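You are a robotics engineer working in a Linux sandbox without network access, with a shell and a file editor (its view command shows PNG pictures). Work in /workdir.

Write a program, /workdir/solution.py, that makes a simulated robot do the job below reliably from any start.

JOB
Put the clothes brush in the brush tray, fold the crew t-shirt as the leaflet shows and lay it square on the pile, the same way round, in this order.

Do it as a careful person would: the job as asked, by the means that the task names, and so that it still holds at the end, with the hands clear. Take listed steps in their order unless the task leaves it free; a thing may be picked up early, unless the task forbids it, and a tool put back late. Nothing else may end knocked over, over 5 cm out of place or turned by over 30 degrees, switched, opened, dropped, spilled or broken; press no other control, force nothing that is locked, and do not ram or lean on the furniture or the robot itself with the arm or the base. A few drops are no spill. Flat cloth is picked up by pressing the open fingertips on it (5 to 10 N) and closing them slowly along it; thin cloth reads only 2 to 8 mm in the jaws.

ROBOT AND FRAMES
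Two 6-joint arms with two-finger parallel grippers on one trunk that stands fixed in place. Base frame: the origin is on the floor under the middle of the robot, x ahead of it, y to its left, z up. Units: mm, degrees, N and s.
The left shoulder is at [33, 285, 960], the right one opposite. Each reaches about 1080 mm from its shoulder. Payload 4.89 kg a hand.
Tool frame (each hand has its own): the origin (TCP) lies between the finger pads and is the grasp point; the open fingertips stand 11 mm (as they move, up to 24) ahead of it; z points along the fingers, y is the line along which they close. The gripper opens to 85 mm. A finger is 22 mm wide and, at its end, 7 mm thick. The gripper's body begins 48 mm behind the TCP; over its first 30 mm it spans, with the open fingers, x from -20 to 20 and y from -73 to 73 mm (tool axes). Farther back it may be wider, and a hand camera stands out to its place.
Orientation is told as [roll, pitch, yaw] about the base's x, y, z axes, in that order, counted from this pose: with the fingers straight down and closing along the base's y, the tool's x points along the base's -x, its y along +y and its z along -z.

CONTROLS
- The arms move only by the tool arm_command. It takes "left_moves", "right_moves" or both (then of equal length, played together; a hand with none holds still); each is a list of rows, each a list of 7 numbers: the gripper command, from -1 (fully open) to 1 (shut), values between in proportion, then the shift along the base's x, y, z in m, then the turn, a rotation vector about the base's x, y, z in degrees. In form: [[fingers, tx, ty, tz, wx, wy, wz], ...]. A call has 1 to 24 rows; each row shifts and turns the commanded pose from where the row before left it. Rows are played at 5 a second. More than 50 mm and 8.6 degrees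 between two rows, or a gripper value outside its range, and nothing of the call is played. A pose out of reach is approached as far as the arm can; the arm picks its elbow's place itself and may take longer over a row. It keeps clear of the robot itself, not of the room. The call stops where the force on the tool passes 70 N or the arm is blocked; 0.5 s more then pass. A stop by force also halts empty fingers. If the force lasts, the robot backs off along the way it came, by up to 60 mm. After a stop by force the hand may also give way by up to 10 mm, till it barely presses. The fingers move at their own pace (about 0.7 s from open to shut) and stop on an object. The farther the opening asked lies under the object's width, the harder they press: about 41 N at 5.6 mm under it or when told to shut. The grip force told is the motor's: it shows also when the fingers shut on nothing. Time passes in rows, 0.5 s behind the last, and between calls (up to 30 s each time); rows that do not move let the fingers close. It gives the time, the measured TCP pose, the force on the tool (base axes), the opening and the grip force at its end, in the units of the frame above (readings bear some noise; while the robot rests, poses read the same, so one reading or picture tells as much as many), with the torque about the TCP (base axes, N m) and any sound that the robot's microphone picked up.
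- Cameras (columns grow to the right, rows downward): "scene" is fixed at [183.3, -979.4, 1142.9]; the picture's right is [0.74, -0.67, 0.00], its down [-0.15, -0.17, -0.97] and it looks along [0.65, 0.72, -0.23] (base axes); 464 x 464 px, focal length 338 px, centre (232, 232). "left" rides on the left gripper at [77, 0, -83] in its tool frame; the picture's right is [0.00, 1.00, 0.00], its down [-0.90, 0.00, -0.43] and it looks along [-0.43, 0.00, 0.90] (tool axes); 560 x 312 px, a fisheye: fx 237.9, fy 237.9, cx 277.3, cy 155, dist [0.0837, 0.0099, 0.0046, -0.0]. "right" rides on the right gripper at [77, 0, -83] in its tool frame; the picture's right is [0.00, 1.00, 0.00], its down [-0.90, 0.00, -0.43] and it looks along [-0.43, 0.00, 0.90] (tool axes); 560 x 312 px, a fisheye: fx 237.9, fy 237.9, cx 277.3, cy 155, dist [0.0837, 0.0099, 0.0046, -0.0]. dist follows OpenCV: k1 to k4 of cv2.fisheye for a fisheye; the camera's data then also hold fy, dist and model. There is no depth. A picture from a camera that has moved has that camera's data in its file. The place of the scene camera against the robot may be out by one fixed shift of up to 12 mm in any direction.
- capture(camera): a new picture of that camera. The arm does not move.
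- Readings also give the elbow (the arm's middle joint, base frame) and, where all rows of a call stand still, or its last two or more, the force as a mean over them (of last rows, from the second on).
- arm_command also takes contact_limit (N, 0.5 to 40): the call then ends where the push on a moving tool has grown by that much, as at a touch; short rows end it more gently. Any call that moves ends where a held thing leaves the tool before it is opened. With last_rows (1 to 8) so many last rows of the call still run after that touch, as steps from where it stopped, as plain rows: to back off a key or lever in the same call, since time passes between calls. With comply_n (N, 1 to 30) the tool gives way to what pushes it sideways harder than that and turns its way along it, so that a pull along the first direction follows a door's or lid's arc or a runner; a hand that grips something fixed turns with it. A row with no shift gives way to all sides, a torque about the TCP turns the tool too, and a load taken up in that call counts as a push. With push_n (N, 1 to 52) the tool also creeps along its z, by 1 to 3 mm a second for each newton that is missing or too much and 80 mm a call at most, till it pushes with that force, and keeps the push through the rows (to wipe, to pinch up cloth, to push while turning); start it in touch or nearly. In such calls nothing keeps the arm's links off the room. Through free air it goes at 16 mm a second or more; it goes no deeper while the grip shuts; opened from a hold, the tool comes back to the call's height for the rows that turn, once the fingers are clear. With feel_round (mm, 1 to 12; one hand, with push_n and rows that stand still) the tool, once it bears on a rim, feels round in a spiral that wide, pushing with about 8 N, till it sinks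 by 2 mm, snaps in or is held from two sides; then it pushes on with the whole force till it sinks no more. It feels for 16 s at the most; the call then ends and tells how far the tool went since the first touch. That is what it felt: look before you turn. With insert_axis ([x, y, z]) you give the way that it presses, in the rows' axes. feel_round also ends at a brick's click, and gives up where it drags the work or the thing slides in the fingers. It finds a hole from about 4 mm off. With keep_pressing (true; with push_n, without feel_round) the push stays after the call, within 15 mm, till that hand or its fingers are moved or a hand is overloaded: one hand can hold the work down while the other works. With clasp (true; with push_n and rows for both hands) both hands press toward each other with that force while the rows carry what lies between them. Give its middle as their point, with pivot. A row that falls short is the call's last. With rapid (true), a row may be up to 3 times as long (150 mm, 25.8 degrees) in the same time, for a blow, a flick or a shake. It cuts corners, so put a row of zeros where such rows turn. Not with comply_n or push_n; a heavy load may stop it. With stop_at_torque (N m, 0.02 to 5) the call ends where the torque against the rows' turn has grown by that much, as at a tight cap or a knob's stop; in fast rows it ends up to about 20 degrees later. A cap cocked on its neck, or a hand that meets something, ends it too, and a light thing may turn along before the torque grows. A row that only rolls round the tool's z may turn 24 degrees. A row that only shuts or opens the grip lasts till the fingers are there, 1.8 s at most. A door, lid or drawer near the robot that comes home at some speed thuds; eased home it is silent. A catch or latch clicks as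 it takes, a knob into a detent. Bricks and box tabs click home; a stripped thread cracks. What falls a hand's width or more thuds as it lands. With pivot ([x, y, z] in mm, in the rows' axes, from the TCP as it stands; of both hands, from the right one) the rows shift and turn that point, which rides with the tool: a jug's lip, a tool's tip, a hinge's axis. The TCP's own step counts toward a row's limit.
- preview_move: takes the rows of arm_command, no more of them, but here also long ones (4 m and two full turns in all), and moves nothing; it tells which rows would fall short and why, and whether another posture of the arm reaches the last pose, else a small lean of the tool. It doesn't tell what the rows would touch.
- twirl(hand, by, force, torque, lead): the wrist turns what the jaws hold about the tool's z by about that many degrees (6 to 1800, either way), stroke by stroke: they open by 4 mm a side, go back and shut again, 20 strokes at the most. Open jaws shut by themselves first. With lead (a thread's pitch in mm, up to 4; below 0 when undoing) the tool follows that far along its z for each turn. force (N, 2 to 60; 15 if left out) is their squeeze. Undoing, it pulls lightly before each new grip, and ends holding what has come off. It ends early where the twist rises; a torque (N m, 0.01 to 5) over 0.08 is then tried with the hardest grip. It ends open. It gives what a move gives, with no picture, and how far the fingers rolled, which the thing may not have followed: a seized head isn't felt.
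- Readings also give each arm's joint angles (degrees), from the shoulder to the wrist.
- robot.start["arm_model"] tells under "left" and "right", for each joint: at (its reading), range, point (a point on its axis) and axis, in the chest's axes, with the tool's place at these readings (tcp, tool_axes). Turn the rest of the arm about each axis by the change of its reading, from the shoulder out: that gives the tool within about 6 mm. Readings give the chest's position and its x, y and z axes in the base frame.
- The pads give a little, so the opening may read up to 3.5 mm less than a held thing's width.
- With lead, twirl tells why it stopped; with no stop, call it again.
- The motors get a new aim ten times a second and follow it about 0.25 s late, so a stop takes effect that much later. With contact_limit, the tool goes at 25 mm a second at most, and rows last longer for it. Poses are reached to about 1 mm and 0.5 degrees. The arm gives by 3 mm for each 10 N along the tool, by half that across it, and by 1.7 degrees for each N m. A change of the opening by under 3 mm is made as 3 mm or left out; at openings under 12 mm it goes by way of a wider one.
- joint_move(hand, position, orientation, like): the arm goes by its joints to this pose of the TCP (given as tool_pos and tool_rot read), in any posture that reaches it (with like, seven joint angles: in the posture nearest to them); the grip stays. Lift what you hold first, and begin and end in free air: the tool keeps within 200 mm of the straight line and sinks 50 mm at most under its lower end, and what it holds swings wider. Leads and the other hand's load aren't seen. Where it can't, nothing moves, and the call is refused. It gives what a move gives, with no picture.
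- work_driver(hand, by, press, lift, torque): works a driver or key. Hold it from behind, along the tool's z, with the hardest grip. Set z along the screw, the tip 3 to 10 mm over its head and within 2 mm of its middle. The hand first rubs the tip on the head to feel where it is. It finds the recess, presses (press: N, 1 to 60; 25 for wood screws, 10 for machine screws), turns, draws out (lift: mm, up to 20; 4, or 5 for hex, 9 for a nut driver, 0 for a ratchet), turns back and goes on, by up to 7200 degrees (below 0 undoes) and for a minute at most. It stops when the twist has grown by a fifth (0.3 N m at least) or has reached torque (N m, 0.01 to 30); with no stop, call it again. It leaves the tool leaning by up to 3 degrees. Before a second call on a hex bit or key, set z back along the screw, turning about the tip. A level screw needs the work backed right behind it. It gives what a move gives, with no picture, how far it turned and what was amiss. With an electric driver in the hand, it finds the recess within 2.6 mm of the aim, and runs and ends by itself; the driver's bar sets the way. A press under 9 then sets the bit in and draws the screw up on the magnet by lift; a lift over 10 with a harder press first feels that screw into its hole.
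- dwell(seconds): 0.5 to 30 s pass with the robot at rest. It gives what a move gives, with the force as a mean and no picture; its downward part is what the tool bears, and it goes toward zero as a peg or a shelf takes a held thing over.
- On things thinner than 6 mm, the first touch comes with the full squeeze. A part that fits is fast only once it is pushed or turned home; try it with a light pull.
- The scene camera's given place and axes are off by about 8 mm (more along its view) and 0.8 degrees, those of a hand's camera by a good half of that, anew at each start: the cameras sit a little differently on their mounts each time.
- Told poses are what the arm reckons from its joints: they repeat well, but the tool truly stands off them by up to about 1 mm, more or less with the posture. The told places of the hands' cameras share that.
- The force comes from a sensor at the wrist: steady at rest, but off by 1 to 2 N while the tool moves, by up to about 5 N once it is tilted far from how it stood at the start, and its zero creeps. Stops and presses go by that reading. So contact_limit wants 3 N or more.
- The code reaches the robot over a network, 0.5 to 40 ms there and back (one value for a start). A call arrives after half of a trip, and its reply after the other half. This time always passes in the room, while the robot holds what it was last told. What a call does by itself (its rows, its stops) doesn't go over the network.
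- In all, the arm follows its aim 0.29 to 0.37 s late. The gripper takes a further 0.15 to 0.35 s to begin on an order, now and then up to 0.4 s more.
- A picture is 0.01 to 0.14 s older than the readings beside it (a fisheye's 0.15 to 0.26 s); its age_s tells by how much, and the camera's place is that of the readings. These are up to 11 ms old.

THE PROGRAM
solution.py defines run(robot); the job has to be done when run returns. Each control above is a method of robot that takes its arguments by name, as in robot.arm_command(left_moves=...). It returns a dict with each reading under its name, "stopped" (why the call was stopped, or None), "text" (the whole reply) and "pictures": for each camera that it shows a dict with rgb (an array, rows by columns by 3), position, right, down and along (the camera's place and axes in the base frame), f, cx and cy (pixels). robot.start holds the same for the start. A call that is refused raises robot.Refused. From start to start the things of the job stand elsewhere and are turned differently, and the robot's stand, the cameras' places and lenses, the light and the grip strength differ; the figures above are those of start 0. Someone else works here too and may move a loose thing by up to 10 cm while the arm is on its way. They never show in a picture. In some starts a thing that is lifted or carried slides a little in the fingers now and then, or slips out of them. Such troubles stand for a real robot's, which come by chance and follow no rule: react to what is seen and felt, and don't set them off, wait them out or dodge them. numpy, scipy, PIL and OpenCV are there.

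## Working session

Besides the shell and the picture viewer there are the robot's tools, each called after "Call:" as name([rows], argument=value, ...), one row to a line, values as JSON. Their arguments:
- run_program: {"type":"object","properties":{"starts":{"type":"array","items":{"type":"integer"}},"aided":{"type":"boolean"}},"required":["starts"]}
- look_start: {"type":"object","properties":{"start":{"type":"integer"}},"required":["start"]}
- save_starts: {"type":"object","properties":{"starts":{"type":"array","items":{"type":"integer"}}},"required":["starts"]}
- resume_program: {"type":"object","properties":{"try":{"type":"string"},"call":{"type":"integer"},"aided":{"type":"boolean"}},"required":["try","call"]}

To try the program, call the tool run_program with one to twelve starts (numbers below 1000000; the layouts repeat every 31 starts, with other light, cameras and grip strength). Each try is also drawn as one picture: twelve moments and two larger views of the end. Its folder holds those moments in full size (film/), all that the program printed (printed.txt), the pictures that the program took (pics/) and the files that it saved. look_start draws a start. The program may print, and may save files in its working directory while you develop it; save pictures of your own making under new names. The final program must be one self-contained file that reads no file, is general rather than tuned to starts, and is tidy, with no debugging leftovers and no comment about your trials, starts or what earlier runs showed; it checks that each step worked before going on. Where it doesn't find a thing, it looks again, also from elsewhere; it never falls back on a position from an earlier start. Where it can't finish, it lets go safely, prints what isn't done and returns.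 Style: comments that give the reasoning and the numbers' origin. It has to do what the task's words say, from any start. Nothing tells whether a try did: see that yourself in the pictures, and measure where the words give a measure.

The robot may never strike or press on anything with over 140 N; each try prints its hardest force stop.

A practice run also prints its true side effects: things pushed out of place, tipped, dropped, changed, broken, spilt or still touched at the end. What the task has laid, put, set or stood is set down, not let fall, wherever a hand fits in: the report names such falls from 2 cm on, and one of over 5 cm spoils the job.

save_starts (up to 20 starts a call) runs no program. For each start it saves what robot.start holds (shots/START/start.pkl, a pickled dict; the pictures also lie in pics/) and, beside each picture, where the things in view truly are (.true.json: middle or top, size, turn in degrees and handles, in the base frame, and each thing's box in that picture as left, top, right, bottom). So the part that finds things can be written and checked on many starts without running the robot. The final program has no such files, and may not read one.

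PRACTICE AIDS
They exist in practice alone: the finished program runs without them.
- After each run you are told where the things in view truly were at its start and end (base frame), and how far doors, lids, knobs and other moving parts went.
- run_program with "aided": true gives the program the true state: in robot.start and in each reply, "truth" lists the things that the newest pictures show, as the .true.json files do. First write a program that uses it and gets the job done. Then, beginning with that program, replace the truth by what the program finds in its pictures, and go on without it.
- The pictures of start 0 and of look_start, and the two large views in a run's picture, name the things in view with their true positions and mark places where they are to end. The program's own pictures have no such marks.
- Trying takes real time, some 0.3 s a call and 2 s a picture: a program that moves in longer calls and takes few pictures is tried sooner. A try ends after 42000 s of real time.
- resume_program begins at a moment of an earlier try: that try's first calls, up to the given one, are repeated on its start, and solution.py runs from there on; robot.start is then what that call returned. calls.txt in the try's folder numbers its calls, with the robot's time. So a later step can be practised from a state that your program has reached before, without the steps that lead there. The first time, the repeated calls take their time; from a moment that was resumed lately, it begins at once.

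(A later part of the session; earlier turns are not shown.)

```bash
cd /workdir && cat core.py arms.py
```

```text
import copy
import math
import re
import numpy as np
import cv2
from scipy.optimize import least_squares
from scipy.spatial.transform import Rotation

HANDS = ('left', 'right')
TABLE = 740.0


def vec(*values):
    return np.array(values, float)


def heading(degrees):
    return vec(math.cos(math.radians(degrees)), math.sin(math.radians(degrees)))


def bearing(direction):
    return math.degrees(math.atan2(direction[1], direction[0]))


def at(xy, z):
    xy = np.asarray(xy, float)[..., :2]
    return np.concatenate([xy, np.broadcast_to(z, xy.shape[:-1])[..., None]], -1)


# ---------------------------------------------------------------- pictures

class Picture:
    """A hand camera's picture with a colour score: 0 on the table, 1 on cloth."""

    def __init__(self, data):
        self.data = data
        self.axes = np.transpose([data['right'], data['down'], data['along']])
        self.eye = vec(*data['position'])
        self.rgb = cv2.GaussianBlur(data['rgb'].astype(np.float32), (0, 0), 0.6)
        red, green, blue = np.moveaxis(self.rgb, -1, 0)
        warmth = (red - blue) / (red + blue + 6)
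        lit = self.rgb.max(-1) > 50
        cold = warmth[lit & (warmth < -0.07)]
        warm = warmth[lit & (warmth > 0.35) & (green < 0.75 * red)]
        table = np.median(cold) if cold.size > 500 else -0.22
        cloth = np.median(warm) if warm.size > 500 else 0.58
        self.score = ((warmth - table) / (cloth - table)).astype(np.float32)

    def remounted(self, mount):
        """The same picture from a camera turned (3 angles) and shifted (3 lengths) in its own axes."""
        other = copy.copy(self)
        other.axes = self.axes @ Rotation.from_rotvec(mount[:3], degrees=True).as_matrix()
        other.eye = self.eye + self.axes @ mount[3:]
        return other

    def pixel(self, points):
        d = self.data
        x, y, z = np.moveaxis((np.asarray(points, float) - self.eye) @ self.axes, -1, 0)
        r = np.maximum(np.hypot(x, y), 1e-9)
        angle = np.arctan2(r, z)
        scale = angle * np.polyval([*d['dist'][::-1], 1], angle ** 2) / r
        return np.stack([d['cx'] + d['f'] * x * scale, d['cy'] + d['fy'] * y * scale], -1)

    def sample(self, image, points):
        """The image's values at a 2-D array of points; NaN outside the picture."""
        uv = self.pixel(points).astype(np.float32)
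        return cv2.remap(image, uv[..., 0], uv[..., 1], cv2.INTER_LINEAR,
                         borderMode=cv2.BORDER_CONSTANT, borderValue=[math.nan] * 3)


def edge_offsets(picture, points, normals, z, span):
    """How far along each normal cloth gives way to bare table (NaN where it doesn't)."""
    steps = np.arange(-span - 9, span + 10, 1.0)
    s = picture.sample(picture.score, at(points[:, None] + steps[:, None] * normals[:, None], z))
    before, inner, outer, after = s[:, :-19], s[:, 9:-10], s[:, 10:-9], s[:, 19:]
    hit = (before > 0.7) & (inner >= 0.5) & (outer < 0.5) & (after < 0.2)
    offsets = steps[9:-10] + (inner - 0.5) / np.maximum(inner - outer, 1e-6)
    offsets = np.where(hit, offsets, np.inf)
    best = offsets[np.arange(len(points)), np.abs(offsets).argmin(1)]
    return np.where(np.isfinite(best), best, np.nan)


def along_outline(corners, counts):
    points, normals = [], []
    for a, b, n in zip(corners, corners[1:], counts):
        d = (b - a) / np.linalg.norm(b - a)
        points.append(a + (np.arange(n)[:, None] + 0.5) / max(n, 1) * (b - a))
        normals.append(np.tile([d[1], -d[0]], (n, 1)))
    return np.concatenate(points), np.concatenate(normals)


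def fit_outline(pictures, outline, guess, doubt, z, spans=(60, 45, 30, 20, 14, 14), hidden=None):
    guess, doubt = np.array(guess, float), np.array(doubt, float)
    p = guess.copy()
    counts = np.ceil(np.linalg.norm(np.diff(outline(p), axis=0), axis=1) / 6).astype(int)
    for span in spans:
        points, normals = along_outline(outline(p), counts)
        slopes = np.stack([((along_outline(outline(p + e), counts)[0] - points) * normals).sum(1) / 0.1
                           for e in np.eye(len(p)) * 0.1], 1)
        offsets = np.stack([edge_offsets(pic, points, normals, z, span) for pic in pictures])
        nearness = np.stack([np.linalg.norm(at(points, z) - pic.eye, axis=1) ** -4 for pic in pictures])
        nearness = nearness / nearness.max(0) * np.isfinite(offsets)
        seen = nearness.sum(0) > 0
        if hidden:
            seen &= ~hidden(points)
        offset = np.nansum(offsets * nearness, 0) / np.maximum(nearness.sum(0), 1e-9)
        step = np.zeros(len(p))
        for _ in range(5):
            miss = offset - slopes @ step
            w = seen / (1 + (miss / (span / 4)) ** 2) / 10 ** 2
            step = np.linalg.solve(slopes.T @ (slopes * w[:, None]) + np.diag(doubt ** -2),
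                                   slopes.T @ (w * offset) + (guess - p) / doubt ** 2)
        p += step
    miss = np.where(seen, offset - slopes @ step, np.nan)
    return p, points + normals * np.nan_to_num(offset)[:, None], miss


# ---------------------------------------------------------------- the shirt's shape

LENGTH, HALF = 677.0, 248.0
TOP_EDGE = [(0, 21), (35, 18), (60, 11), (78, 0), (92, 15), (145, 37), (207, 62), (365, 148)]
CUFF_LOW, ARMPIT = (297, 272), (HALF, 255)


class Frame:
    """Places on the shirt: u across it, v down from the collar's points."""

    def __init__(self, x, y, angle):
        self.origin, self.angle = vec(x, y), angle
        self.up, self.across = heading(angle), heading(angle - 90)

    @classmethod
    def about(cls, place, point, angle):
        """The frame at this angle whose point (u, v) lies at place."""
        return cls(*place[:2] - cls(0, 0, angle)(*point), angle)

    def __call__(self, u, v):
        return self.origin + np.multiply.outer(u, self.across) - np.multiply.outer(v, self.up)

    def of(self, xy):
        rel = np.asarray(xy)[..., :2] - self.origin
        return vec(rel @ self.across, -rel @ self.up)


def top_edge(u):
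    return float(np.interp(abs(u), *zip(*TOP_EDGE)))


def shoulders(u_far, u_near):
    inner = [(u, v) for u, v in TOP_EDGE if u < 100]
    return [(u_far, top_edge(u_far)), *inner[:0:-1], *[(-u, v) for u, v in inner], (u_near, top_edge(u_near))]


def spread_outline(p):
    far_top, far_hem, near_hem, length, du, dv = p[3:]
    corners = [(far_hem, length), *shoulders(far_top, -TOP_EDGE[-2][0]),
               (-TOP_EDGE[-1][0] - du, TOP_EDGE[-1][1] + dv), (-CUFF_LOW[0] - du, CUFF_LOW[1] + dv),
               (-ARMPIT[0], ARMPIT[1]), (near_hem, length), (far_hem, length)]
    return Frame(*p[:3])(*np.transpose(corners))


def folded_outline(p):
    far_top, far_end, near_top, near_end, far_length, near_length = p[3:]
    corners = [(far_end, far_length), *shoulders(far_top, near_top), (near_end, near_length), (far_end, far_length)]
    return Frame(*p[:3])(*np.transpose(corners))


# ---------------------------------------------------------------- arms

TIP = 23.0
BASE = {'left': vec(60, 420, 960), 'right': vec(60, -420, 960)}
DOWN = np.diag([-1.0, 1.0, -1.0])
CAMERA = vec(77, 0, -83)


class GiveUp(Exception):
    pass


def swung(turn, tilt, toward):
    """The turn, with the fingertips swung by tilt toward a bearing."""
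    return Rotation.from_rotvec(at(heading(toward - 90), 0.0) * tilt, degrees=True).as_matrix() @ turn


def tool(yaw=0.0, tilt=0.0, toward=0.0):
    """Fingers down, closing along y turned by yaw; then swung."""
    return swung(Rotation.from_euler('z', yaw, degrees=True).as_matrix() @ DOWN, tilt, toward)


def stretch(hand, tip, turn):
    wrist = np.asarray(tip, float) - (TIP + 242) * turn[:, 2] - BASE[hand]
    side = 1 if hand == 'left' else -1
    plane = bearing(wrist) + side * math.degrees(math.asin(134 / max(np.hypot(*wrist[:2]), 135)))
    normal = at(heading(plane + 90), 0.0)
    link = np.cross(turn[:, 2], normal)
    return np.linalg.norm(wrist - normal * (wrist @ normal) - 100 * link / np.linalg.norm(link))


def reaches(hand, tip, turn):
    return stretch(hand, tip, turn) <= 805


def leaning(hand, tip, yaw, toward=None, least=0):
    """The most upright turn with which the hand reaches tip (failing that, the best one)."""
    if toward is None:
        toward = bearing(tip[:2] - BASE[hand][:2]) + (8 if hand == 'left' else -8)
    turns = [tool(yaw, tilt, toward) for tilt in range(least, 62, 2)]
    return min(turns, key=lambda turn: max(stretch(hand, tip, turn), 798))


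def pitched(hand, tip, yaw, lean, pitch=0):
    """The turn with this lean in the plane of the pads, tipped out of that plane as near to pitch as the reach allows."""
    values = sorted(range(-56, 57, 2), key=lambda value: abs(value - pitch))
    turns = [swung(tool(yaw, lean, yaw), value, yaw + 90) for value in values]
    return min(turns, key=lambda turn: max(stretch(hand, tip, turn), 800))


def eased(hand, tip, turn):
    """The turn, with the fingers swung away from the shoulder as far as the reach needs."""
    turns = [swung(turn, tilt, bearing(tip - BASE[hand])) for tilt in range(0, 26)]
    return min(turns, key=lambda turn: max(stretch(hand, tip, turn), 808))


def roll(hand, tip, turn):
    """The hand's yaw counted from its arm's direction; the wrist cannot take this past 180 degrees."""
    *_, z, w = Rotation.from_matrix(turn @ DOWN).as_quat()
    return (2 * math.degrees(math.atan2(z, w)) - bearing(tip - BASE[hand]) + 180) % 360 - 180


class Arms:
    def __init__(self, robot):
        self.robot, self.now = robot, robot.start
        self.aim = {hand: self.pose(hand) for hand in HANDS}
        self.jaw = {hand: (0.0 if self.now[hand + '_gripper_force'] > 2 else self.gap(hand)) for hand in HANDS}
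        self.mount = {hand: np.zeros(6) for hand in HANDS}

    def pose(self, hand):
        turn = Rotation.from_euler('xyz', self.now[hand + '_tool_rot'], degrees=True).as_matrix() @ DOWN
        return vec(*self.now[hand + '_tool_pos']) + TIP * turn[:, 2], turn

    def tip(self, hand):
        return self.aim[hand][0].copy()

    def turn(self, hand):
        return self.aim[hand][1]

    def gap(self, hand):
        return self.now[hand + '_finger_gap']

    def force(self, hand):
        return vec(*self.now[hand + '_ft_force'])

    def picture(self, hand):
        self.shot = self.robot.capture(camera=hand)
        return Picture(self.shot['pictures'][hand]).remounted(self.mount[hand])

    def legs(self, ways, hands, step):
        """The ways with nothing left open, and with a stop put in where a wrist has far to turn."""
        legs, aim, jaw = [], dict(self.aim), dict(self.jaw)
        for way in ways:
            goals, halfway, far_round = {}, {}, False
            for hand in hands:
                tip, turn, gap = (*way.get(hand, ()), None, None, None)[:3]
                tip = aim[hand][0] if tip is None else np.asarray(tip, float)
                turn = eased(hand, tip, aim[hand][1] if turn is None else turn)
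                jaw[hand] = jaw[hand] if gap is None else gap
                rolls, middle = (roll(hand, *aim[hand]), roll(hand, tip, turn)), (tip + aim[hand][0]) / 2
                far_round |= np.ptp(rolls) > 140
                goals[hand] = halfway[hand] = tip, turn, jaw[hand]
                if hand in way:
                    halfway[hand] = middle, leaning(hand, middle, np.mean(rolls) + bearing(middle - BASE[hand])), jaw[hand]
                aim[hand] = tip, turn
            legs += [(poses, way.get('step', step)) for poses in ([halfway, goals] if far_round else [goals])]
        return legs

    def rows(self, legs, hands):
        """Each hand's rows for the legs, and the leg that each row belongs to."""
        rows, owners = {hand: [] for hand in hands}, []
        for index, (poses, step) in enumerate(legs):
            count, changes = 1, {}
            for hand, (tip, turn, gap) in poses.items():
                old_tip, old_turn = self.aim[hand]
                shift = tip - old_tip - TIP * (turn[:, 2] - old_turn[:, 2])
                spin = Rotation.from_matrix(turn @ old_turn.T).as_rotvec(degrees=True)
                count = max(count, math.ceil(np.linalg.norm(shift) / step), math.ceil(np.linalg.norm(spin) / 8.4))
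                self.aim[hand], self.jaw[hand], changes[hand] = (tip, turn), gap, vec(*shift / 1000, *spin)
            for hand, change in changes.items():
                rows[hand] += [[1 - self.jaw[hand] / 42.5, *(change / count).tolist()]] * count
            owners += [index] * count
        return rows, owners

    def command(self, rows, options):
        try:
            self.now = self.robot.arm_command(**{hand + '_moves': moves for hand, moves in rows.items()}, **options)
        except self.robot.Refused as refusal:
            log('   !refused', refusal)
            if 'may have moved' not in str(refusal):
                raise
            self.now = {**self.robot.dwell(seconds=0.5), 'stopped': 'broken off'}
        return self.now['stopped']

    def move(self, *ways, step=45.0, batch=14, **options):
        """Each way maps a hand to (tip, turn, gap); None keeps a value. Returns why it stopped, or None."""
        hands = [hand for hand in HANDS if any(hand in way for way in ways)]
        legs = self.legs(ways, hands, step)
        for _ in range(3):
            starts = {hand: tip - TIP * turn[:, 2] for hand, (tip, turn) in self.aim.items()}
            rows, owners = self.rows(legs, hands)
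            tracks = {hand: starts[hand] + 1000 * np.cumsum(rows[hand], 0)[:, 1:4] for hand in hands}
            for part in np.array_split(np.arange(len(owners)), math.ceil(len(owners) / batch)):
                stop = self.command({hand: rows[hand][part[0]:part[-1] + 1] for hand in hands}, options)
                off = np.max([np.linalg.norm(tracks[hand][part] - self.now[hand + '_tool_pos'], axis=1) for hand in hands], 0)
                if stop or off[-1] > 9:
                    break
            else:
                return None
            log('   !off', off.round(), stop, self.now['text'][:260].replace('\n', ' '))
            self.aim.update({hand: self.pose(hand) for hand in hands})
            letting_go = all(self.jaw[hand] > 10 for hand in hands)
            if stop and 'broken off' not in stop and not (letting_go and 'left the tool' in stop):
                self.jaw.update({hand: gap for hand, (_, _, gap) in legs[owners[part[off.argmin()]]][0].items()})
                return stop
            legs = legs[owners[part[off.argmin()]]:]
        return stop or 'out of reach'

    def go(self, step=45.0, contact_limit=None, **way):
        return self.move(way, step=step, **({'contact_limit': contact_limit} if contact_limit else {}))


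def eye_at(eye, yaw, tilt, aside=0.0):
    """Hand pose that puts the camera at eye, the open fingers swung by tilt toward the picture's bottom."""
    turn = swung(tool(yaw, tilt, yaw), aside, yaw + 90)
    return eye - turn @ CAMERA + TIP * turn[:, 2], turn, 85
```

```bash
cd /workdir && sed -n 312,352p job.py; echo ------; cat find.py dev.py flags.py stubs.py
```

```text
        cuff, tab = heap[(vec(1, -0.45) @ neck.of(heap)).argmin()], neck(141.5, 113)
        log('cuff', neck.of(cuff))
        self.pinch({'left': bite('left', cuff + 2 * neck.up, neck.angle - 58, 38, 40, 2, neck.angle + 32),
                    'right': Spot(tab, leaning('right', at(tab, TABLE + 28), neck.angle, neck.angle + 19, least=25), 40, 0, TABLE + 21, force=0)})

        hem_y = max(self.pile_side() + 65, min(self.left_end - 825, -150))
        span, ahead, high = 505.0, CUFF[0] - HEM[0], TABLE + 440
        arms.move({'left': (arms.tip('left') + (-60, 40, 155),), 'right': (arms.tip('right') + (-80, -60, 175),)},
                  {'left': (vec(edge, hem_y + span - 40, high + ahead), tool(60)), 'right': (vec(edge, hem_y + 20, high), tool(-15))})
        rep(arms, 'up')
        arms.go(left=(vec(edge - 150, hem_y + span, high + ahead), tool(90)), right=(vec(edge - 150, hem_y, high), tool(-30)), step=30)
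        while span < 545:
            tension = (arms.force('right')[1] - arms.force('left')[1]) / 2
            rep(arms, f'hang span {span} tension {tension:.1f}')
            if tension > 1.7:
                break
            span += 10
            arms.go(left=(vec(edge - 150, hem_y + span, high + ahead),))
        self.peek('right')
        arms.move({'left': (vec(edge - 90 + 0.3 * ahead, hem_y + span, TABLE + 37 + ahead),), 'right': (vec(edge - 90, hem_y, TABLE + 37),)},
                  {'left': (vec(edge + 40 + ahead, hem_y + span, TABLE + 42),), 'right': (vec(edge + 40, hem_y, TABLE + 42),)})
        rep(arms, 'edge')
        far = vec(edge + 520, hem_y + span, TABLE + 20)
        while stretch('left', far, tool(90, 34, 6)) > 800:
            far[0] -= 5
        tips, yaws = {'left': far, 'right': far - (ahead, span, 0)}, {'left': 90, 'right': -30}
        halfway = {hand: (arms.tip(hand) + tips[hand]) / 2 for hand in HANDS}
        arms.move(*[{hand: (way[hand], leaning(hand, way[hand], yaws[hand])) for hand in HANDS} for way in (halfway, tips)], step=36)
        rep(arms, 'far'); self.peek('left')
        frame = Frame.about(far, CUFF, 90)
        gap, sweep, tilt = V['release']
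        middle, end = {}, {}
        for hand, travel, yaw, toward, least in (('left', 368, 90, 0, tilt), ('right', 130, -60, 15, 40)):
            goal = tips[hand] + (-travel, 0, 5 if hand == 'left' else 2)
            middle[hand] = ((tips[hand] + goal) / 2 + 0.36 * travel * UP, tool(yaw, least, toward) if hand == 'left' else None)
            end[hand] = (goal, leaning(hand, goal, yaw, toward, least))
        arms.move(middle, end, step=38)
        rep(arms, '  before letting go'); self.peek(*HANDS)
        onward = {'left': vec(-sweep, 0), 'right': vec(-40, 0)}
        arms.move({'left': (None, None, gap), 'right': (None, None, 24)},
                  {**{hand: (arms.tip(hand) + at(onward[hand], -5.0),) for hand in HANDS}, 'step': 20},
------


# ---------------------------------------------------------------- finding things

CELL = 2.0
GRID = np.stack(np.meshgrid(np.arange(500, 1400, CELL), np.arange(-950, 950, CELL), indexing='ij'), -1)
FINGERS = [[(135, 178), (215, 178), (215, 312), (0, 312)], [(345, 178), (425, 178), (560, 312), (345, 312)],
           [(0, 292), (560, 292), (560, 312), (0, 312)]]
PILE_TOP, PILE_WIDTH, PILE_LENGTH = TABLE + 39, 286.0, 372.0
PILE_MIDDLE = (0, 190)
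BRUSH_SIZE, BRUSH_HEIGHT = (130.0, 42.0), 33.0
TRAY_SIZE, TRAY_HEIGHT = (180.0, 95.0), 22.0


def unhidden(picture, points):
    free = cv2.fillPoly(np.ones(picture.score.shape, np.float32), [np.int32(FINGERS[0])], 0)
    for corners in FINGERS[1:]:
        cv2.fillPoly(free, [np.int32(corners)], 0)
    return picture.sample(free, points) > 0.99


def common_spots(first, second):
    """Details of the cloth as each of two pictures, taken from one place, puts them on the table."""
    points = at(GRID, TABLE + 15)
    views, both = [], np.uint8(np.linalg.norm(GRID - first.eye[:2], axis=-1) < 650)
    for picture in (first, second):
        grey = np.nan_to_num(picture.sample(np.log(picture.rgb[..., 0] + 20), points))
        detail = cv2.GaussianBlur(grey, (0, 0), 1) - cv2.GaussianBlur(grey, (0, 0), 6)
        views.append(np.uint8(np.clip(128 + 350 * detail, 0, 255)))
        both &= unhidden(picture, points)
    cloth = cv2.dilate(np.uint8(first.sample(first.score, points) > 0.8), np.ones((9, 9)))
    here = cv2.goodFeaturesToTrack(views[0], 150, 0.02, 6, mask=cv2.erode(both, np.ones((27, 27))) & cloth, blockSize=9)
    if here is None or len(here) < 10:
        return np.zeros((2, 0, 3))
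    there, found, _ = cv2.calcOpticalFlowPyrLK(*views, here, None, winSize=(23, 23), maxLevel=2)
    return [at(GRID[0, 0] + CELL * cells[found[:, 0] > 0, 0, ::-1], TABLE + 15) for cells in (here, there)]


def mount_error(first, *others):
    pairs = [(other, *common_spots(first, other)) for other in others]
    light = np.max([picture.rgb for picture in (first, *others)], 0).max(-1)[222:240].mean(0)
    dark = np.flatnonzero(light < 0.6 * np.percentile(light[225:330], 20))
    jaw_column = (dark[dark < 277].max(initial=0) + dark[dark > 277].min(initial=554)) / 2
    jaw_middle = first.eye + first.axes @ vec(0, 41, 117)

    def landing(picture, spots, mount):
        eye = picture.eye + picture.axes @ mount[3:]
        rays = (spots - picture.eye) @ Rotation.from_rotvec(picture.axes @ mount[:3], degrees=True).as_matrix().T
        return (eye + rays * (spots[:, 2:] - eye[2]) / rays[:, 2:])[:, :2]

    def misses(mount):
        apart = np.concatenate([landing(first, here, mount) - landing(other, there, mount) for other, here, there in pairs]).ravel()
        off_middle = first.remounted(mount).pixel(jaw_middle)[0] - jaw_column
        return [*apart / np.sqrt(1 + (apart / 3) ** 2) / 3, off_middle / 0.7, *mount / np.repeat([0.35, 4.0], 3)]

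    return least_squares(misses, np.zeros(6)).x


def plan_view(pictures, z):
    """Colour score and colour on the plane at height z, from the nearest camera that sees each cell."""
    points = at(GRID, z)
    nearest = np.full(GRID.shape[:2], np.inf)
    score, rgb = np.full(GRID.shape[:2], np.nan, np.float32), np.zeros(points.shape, np.float32)
    for picture in pictures:
        distance = np.linalg.norm(GRID - picture.eye[:2], axis=-1)
        better = unhidden(picture, points) & (distance < nearest)
        nearest[better] = distance[better]
        score[better] = picture.sample(picture.score, points)[better]
        rgb[better] = picture.sample(picture.rgb, points)[better]
    return score, rgb


def blobs(mask, smallest, opening=3):
    """Outlines (table coordinates) of the mask's patches, largest first."""
    mask = cv2.morphologyEx(np.uint8(mask), cv2.MORPH_OPEN, np.ones((opening, opening)))
    contours = cv2.findContours(mask, cv2.RETR_EXTERNAL, cv2.CHAIN_APPROX_NONE)[0]
    outlines = [np.float32(GRID[0, 0] + CELL * c[:, 0, ::-1]) for c in contours]
    return sorted((o for o in outlines if cv2.contourArea(o) > smallest), key=cv2.contourArea, reverse=True)


class Box:
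    """The smallest rectangle round an outline; angle is that of its long side."""

    def __init__(self, outline, near_angle=0.0):
        centre, (a, b), angle = cv2.minAreaRect(outline)
        self.centre, self.size = vec(*centre), vec(max(a, b), min(a, b)) + CELL
        self.angle = (angle + (0 if a >= b else 90) - near_angle + 90) % 180 - 90 + near_angle
        self.filled = cv2.contourArea(outline) / max(a * b, 1)

    def like(self, size, tolerance):
        return self.filled > 0.77 and np.all(np.abs(self.size - size) < tolerance)


def is_cloth(score, rgb):
    return (score > 0.65) & (rgb[..., 1] < 0.76 * rgb[..., 0])


def find_table(pictures):
    """The x of the table's near edge and the y of its left end."""
    patches = blobs(plan_view(pictures, TABLE)[0] < 0.14, 3e5, 7)
    if not patches:
        return None
    x, y = patches[0].T
    edge = np.median([x[y == column].min() for column in np.unique(y)])
    left_end = np.median([y[x == row].max() for row in np.unique(x[(x > edge) & (x < edge + 300)])])
    return float(edge - CELL), float(left_end + CELL)


def find_tray(pictures, edge, left_end, near_angle):
    score, rgb = plan_view(pictures, TABLE + 0.7 * TRAY_HEIGHT)
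    pale = (score > 0.16) & ~is_cloth(score, rgb) & (GRID[..., 0] > edge + 8) & (GRID[..., 1] < left_end - 14)
    pale &= rgb[..., 2] > 0.45 * np.median(rgb[score < 0.14][:, 2])
    for outline in blobs(cv2.morphologyEx(np.uint8(pale), cv2.MORPH_CLOSE, np.ones((5, 5))), 8000, 7):
        box = Box(outline, near_angle)
        if outline[:, 1].max() > left_end - 20 and abs(box.angle - 180) < 20 and 55 < box.size[1] < TRAY_SIZE[1]:
            box.centre += heading(box.angle - 90) * (TRAY_SIZE[1] + 3 - box.size[1]) / 2
            box.size[1] = TRAY_SIZE[1]
        if box.like(vec(*TRAY_SIZE) + 5, 22) and box.centre[0] < edge + 450 and box.centre[1] > left_end - 800:
            return box


def find_brush(pictures, edge):
    """The middle of the brush's top and its direction."""
    z = PILE_TOP + BRUSH_HEIGHT
    found = []
    for picture in pictures:
        score, rgb = plan_view([picture], z)
        red, green, blue = np.moveaxis(rgb, -1, 0)
        steep = np.linalg.norm(GRID - picture.eye[:2], axis=-1) < 1.15 * (picture.eye[2] - z)
        black = rgb.max(-1) < 0.5 * np.median(blue[score < 0.14])
        wood = (green > 0.76 * red) & (green < red) & (red > 90)
        looks = [(wood & (score > level), 5, 12, doubt) for level, doubt in ((0.46, 0), (0.41, 10), (0.36, 20))]
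        looks += [((green > hue * red) & (score > np.where(black, 0.11, level)), 9, 17, 1000) for hue, level in ((0.7, 0.26), (0.76, 0.36))]
        for mask, opening, tolerance, doubt in looks:
            for outline in blobs(mask & steep, 1500, opening):
                box = Box(outline)
                ray = at(box.centre, z) - picture.eye
                shrink = BRUSH_SIZE[0] / box.size[0]
                height = picture.eye[2] + ray[2] * shrink
                if box.like(vec(*BRUSH_SIZE) / shrink, tolerance) and TABLE - 5 * tolerance + 40 < height < TABLE + 140:
                    usual = min(TABLE + BRUSH_HEIGHT + 2, z, key=lambda level: abs(level - height))
                    height = usual if height < usual + 0.09 * -ray[2] else height
                    top = picture.eye + ray * (height - picture.eye[2]) / ray[2]
                    found += [(np.hypot(*ray[:2]) + doubt, top, box.angle)] * int(top[0] > edge + 15)
    return min(found, key=lambda item: item[0])[1:] if found else None


def fit_pile(pictures, guess, z=PILE_TOP - 8):
    p, _, miss = fit_outline(pictures, folded_outline, [*guess.origin, guess.angle, *np.repeat([140, -140, 365], 2)],
                             [30, 30, 6, 4, 4, 4, 4, 6, 6], z, (45, 30, 20, 14, 14))
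    log('  fit_pile', p, np.mean(np.abs(miss) < 8).round(2))
    return Frame(*p[:3]) if np.mean(np.abs(miss) < 8) > 0.55 else None


def fit_stack(picture, guess):
    """The pile with the folded shirt on it, whose soft outline may differ from the pile's."""
    p, _, miss = fit_outline([picture], folded_outline, [*guess.origin, guess.angle, *np.repeat([142, -142, 365], 2)],
                             [30, 30, 4, 12, 12, 12, 12, 10, 10], PILE_TOP + 4, (45, 30, 24, 24))
    log('  fit_stack', p, np.mean(np.abs(miss) < 10).round(2))
    return Frame(*p[:3]) if np.mean(np.abs(miss) < 10) > 0.5 else None


def find_pile(pictures):
    score, rgb = plan_view(pictures, PILE_TOP - 8)
    for outline in blobs(is_cloth(score, rgb), 6e4, 5):
        box = Box(outline)
        if box.like((PILE_LENGTH + 10, PILE_WIDTH + 10), 45):
            return fit_pile(pictures, Frame(*box.centre + heading(box.angle) * PILE_LENGTH / 2, box.angle))


def neck_outline(p):
    corners = [(78, 0), *shoulders(80, -207)[4:]]
    corners[-1] = (-207, top_edge(207) + p[3])
    return Frame(*p[:3])(*np.transpose(corners))


def over(pile, xy, margin=0.0):
    u, v = pile.of(xy)
    return (np.abs(u) < PILE_WIDTH / 2 + margin) & (np.abs(v - PILE_LENGTH / 2 + 5) < PILE_LENGTH / 2 + margin)


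def find_heap(pictures, pile):
    score, rgb = plan_view(pictures, TABLE + 4)
    heaps = blobs(is_cloth(score, rgb) & ~over(pile, GRID, 45), 4e4)
    return heaps[0] if heaps else None


def find_neck(pictures, pile):
    heap = find_heap(pictures, pile)
    if heap is None:
        return None
    score, _ = plan_view(pictures, TABLE + 4)
    score = np.clip(np.nan_to_num(score, nan=0.5), 0, 1)
    best = (-1, None)
    for angle in range(-60, 61, 4):
        points, normals = along_outline(neck_outline([0, 0, angle, 10]), [4, 4, 4, 4, 4, 4, 3, 6])
        origins = heap - Frame(0, 0, angle)(-78, 0)
        sides = []
        for side in (-5, 5):
            cells = np.float32((origins[:, None] + points + side * normals - GRID[0, 0]) / CELL)
            sides.append(cv2.remap(score, cells[..., 1], cells[..., 0], cv2.INTER_LINEAR).mean(1))
        match = sides[0] - sides[1]
        if match.max() > best[0]:
            best = match.max(), [*origins[match.argmax()], angle, 10]
    p, _, miss = fit_outline(pictures, neck_outline, best[1], [15, 15, 5, 15], TABLE + 4, (14, 14, 10))
    if np.mean(np.abs(miss) < 3) > 0.85:
        return Frame(*p[:3])


def chest(picture, frame, z, margin):
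    """The contrast pattern on the packet's chest, in its own frame."""
    u, v = np.meshgrid(np.arange(-90 - margin, 91 + margin, CELL), np.arange(90 - margin, 301 + margin, CELL))
    places = frame(u, v)
    light = picture.sample(np.log(picture.rgb[..., 0] + 20), at(places, z))
    light = np.nan_to_num(light, nan=np.nanmedian(light))
    return cv2.GaussianBlur(light, (0, 0), 0.8) - cv2.GaussianBlur(light, (0, 0), 9)


def find_chest(picture, patch, guess, z, margin=60):
    best = (-1, guess)
    for spins in (np.arange(-18, 19, 3), np.arange(-2, 2.1, 0.5)):
        start = best[1]
        for spin in spins:
            frame = Frame.about(start(*PILE_MIDDLE), PILE_MIDDLE, start.angle + spin)
            _, match, _, cell = cv2.minMaxLoc(cv2.matchTemplate(chest(picture, frame, z, margin), patch, cv2.TM_CCOEFF_NORMED))
            if match > best[0]:
                best = match, Frame(*frame(*vec(*cell) * CELL - margin), frame.angle)
    return best[::-1]


import time, os, re
np.set_printoptions(precision=1, suppress=True, linewidth=200)
T0 = time.time()
def log(*a):
    with open('log.txt', 'a') as f: print(*a, file=f)
def start_no(): return int(re.findall(r'start(\d+)', os.getcwd())[-1])
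def truth(r):
    t = r.get('truth', [])
    return t if isinstance(t, list) else t['things']
def rep(arms, m=''):
    l = arms.now
    log(f"{m} t={l['t']} real={time.time()-T0:.0f}", *[f"{h[0]}:{arms.pose(h)[0]} F{l[h+'_ft_force']} gap {l[h+'_finger_gap']}/{l[h+'_gripper_force']}" for h in HANDS], l['stopped'] or '')
def logtruth(arms, only=None):
    for t in truth(arms.shot):
        if only and only not in t['name']: continue
        log('   truth', {k: v for k, v in t.items() if k not in ('box',)})
def scene(arms):
    arms.shot = arms.robot.capture(camera='scene'); logtruth(arms, 'orange crew t-shirt')
STOP_EARLY = False

# rehearsal: finders stubbed, tips kept above the cloth
def rehearse(robot, floor=835):
    T = {t['name']: t for t in truth(robot.start)}
    c = T['orange crew t-shirt']['centre']; dx, dy = round(c[0] - 845), round(c[1] - 15)
    b = T['clothes brush']['centre']
    G = globals()
    pile = Frame.about(vec(b[0] + 14, b[1] - 12), (0, 181), (-10, 0, 13)[start_no() % 3])
    G['fit_outline'] = lambda pics, o, g, *a, **k: (np.array(g, float), None, np.zeros(3))
    G['find_neck'] = lambda *a: Frame(1051 + dx, 59 + dy, 1.3)
    G['find_pile'] = lambda *a: pile
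    G['find_heap'] = lambda *a: np.array([[650 + dx, -310 + dy], [1052 + dx, 100 + dy], [815 + dx, 370 + dy]])
    G['edge_offsets'] = lambda pic, pts, *a: np.zeros(len(pts)); G['chest'] = lambda *a: None; G['find_chest'] = lambda p, pa, g, z: (g, 1)
    G['fit_stack'] = lambda *a: None; G['fit_pile'] = lambda p, g: g; G['scene'] = lambda *a: None; G['logtruth'] = lambda *a: None
    Arms.picture = lambda s, h: None; Arms.gap = lambda s, h: 3.0
    old = Arms.move
    def move(s, *ways, **k):
        ways = [{h: (v if h == 'step' or not v or v[0] is None else (np.maximum(v[0], (-1e9, -1e9, floor)), *v[1:])) for h, v in w.items()} for w in ways]
        return old(s, *ways, **k)
    Arms.move = move; Job.inspect = lambda s: None
    def press(s, spots):
        s.arms.move({h: (p.tip + 80 * UP, p.turn, p.gap) for h, p in spots.items()}, {h: (p.tip,) for h, p in spots.items()})
        rep(s.arms, 'press')
        if floor > 800 and start_no() < 31: s.arms.robot.capture(camera='scene')
    Job.press = press
    job = Job(robot); job.edge, job.left_end = 600 + dx, 650 + dy
    job.locate_pile()
    if floor < 800: p = job.fold_near_side(job.push_far(job.spread()))
    else: p = vec(1000, 420 + dy, 78, 142, 140, -142, -140, 678, 682)
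    for step in (job.draw_near, job.fold_hem, job.bring_pile, job.turn_over, job.return_pile):
        log('==', step.__name__); t = job.arms.now['t']
        if floor < 800: print(' ', step.__name__)
        p = step(p)
run = rehearse
```

```bash
cd /workdir; cat mock3.py; cat dv.py stages.py
```

```text
import sys
args=sys.argv[1:];sys.argv=sys.argv[:1]
exec(open('mock.py').read())
for n in map(int,args):
    d=f'/tmp/mock/x_start{n}';os.makedirs(d,exist_ok=True);os.chdir(d);print('== start',n)
    if os.path.exists('log.txt'): os.remove('log.txt')
    G={};exec(compile(open('/workdir/solution.py').read(),'/workdir/solution.py','exec'),G)
    r=M(n);G['run'](r,0);print('  t',r.l['t'])
# dev loader: solution's functions + run pictures
import glob,json,re,sys,ast
exec(open('/workdir/core.py').read()+open('/workdir/arms.py').read()+open('/workdir/find.py').read())
np.set_printoptions(precision=1, suppress=True, linewidth=200)
def load(f,mount=None):
    d=json.load(open(f[:-4]+'.json'));d['rgb']=cv2.imread(f)[...,::-1].copy()
    p=Picture(d)
    return p if mount is None else p.remounted(mount)
class Run:
    def __init__(s,run,n):
        s.dir=f'/workdir/runs/{run}_start{n}';s.log=open(s.dir+'/log.txt').read()
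        m=re.search(r'mount (\[.*?\]) (\[.*?\])',s.log);s.mount={'left':np.array(eval(m[1])),'right':np.array(eval(m[2]))}
        s.files=sorted(glob.glob(s.dir+'/pics/*.png'))
    def pic(s,f,raw=False): return load(f,None if raw else s.mount['left' if 'left' in f else 'right'])
    def truths(s,name): return [t for t in (ast.literal_eval(l.strip()[6:]) for l in s.log.split('\n') if l.strip().startswith('truth')) if t['name']==name]
    def pile(s):
        t=max(s.truths('folded crew t-shirt')[:2],key=lambda t:t['centre'][2]);a=t['yaw']+90
        return Frame(*(vec(*t['centre'][:2])+heading(a)*181),a)
# python stages.py RUN out stageidx(comma) starts...   plan views at the 'measured' pictures, in the fitted frame
from dv import *
run,out,idx=sys.argv[1],sys.argv[2],[int(i) for i in sys.argv[3].split(',')]
SC=float(__import__('os').environ.get('SC',1.6))
rows=[]
for n in map(int,sys.argv[4:]):
    R=Run(run,n)
    fits=[np.array([float(x) for x in m.split()]) for m in re.findall(r'FIT\s+\[(.*?)\]',R.log)]
    groups=[]
    for i,f in enumerate(R.files[:-2]):
        if 'left' in f and 'right' in R.files[i+1] and 'scene' in R.files[i+2] and '000_' not in f and json.load(open(f[:-4]+'.json'))['position'][2]>1270: groups.append(R.files[i:i+2])
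    row=[]
    for k in idx:
        u,v=np.meshgrid(np.arange(-400,230,SC) if k<2 else np.arange(-210,230,SC),np.arange(-30,730 if k<4 else 420,SC))
        if k>=len(fits): row.append(np.zeros(u.shape+(3,),np.uint8));continue
        p=fits[k];fr=Frame(*p[:3]);pts=at(fr(u,v),TABLE+(6,6,9,9,13)[k])
        best=np.full(u.shape,np.inf);im=np.zeros(u.shape+(3,),np.float32)
        for f in groups[k]:
            P=R.pic(f);d=np.linalg.norm(pts-P.eye,axis=-1);ok=unhidden(P,pts)&(d<best);best[ok]=d[ok];im[ok]=P.sample(P.rgb,pts)[ok]
        im*=215/np.percentile(im[...,0],90)
        im=np.uint8(np.clip(im,0,255))[...,::-1].copy()
        for uu in(-142,142): im[::6,int((uu-u[0,0])/SC)]=(0,255,0)
        cv2.putText(im,f'{n}',(3,14),0,.5,(255,255,255),1)
        row.append(im)
    H=max(r.shape[0] for r in row);rows.append(np.hstack([np.pad(r,((0,H-r.shape[0]),(0,2),(0,0))) for r in row]))
per=max(1,1700//rows[0].shape[1])
while len(rows)%per and len(rows)>per: rows.append(np.zeros_like(rows[0]))
cv2.imwrite(out,np.vstack([np.hstack(rows[i:i+per]) for i in range(0,len(rows),per)]))
```

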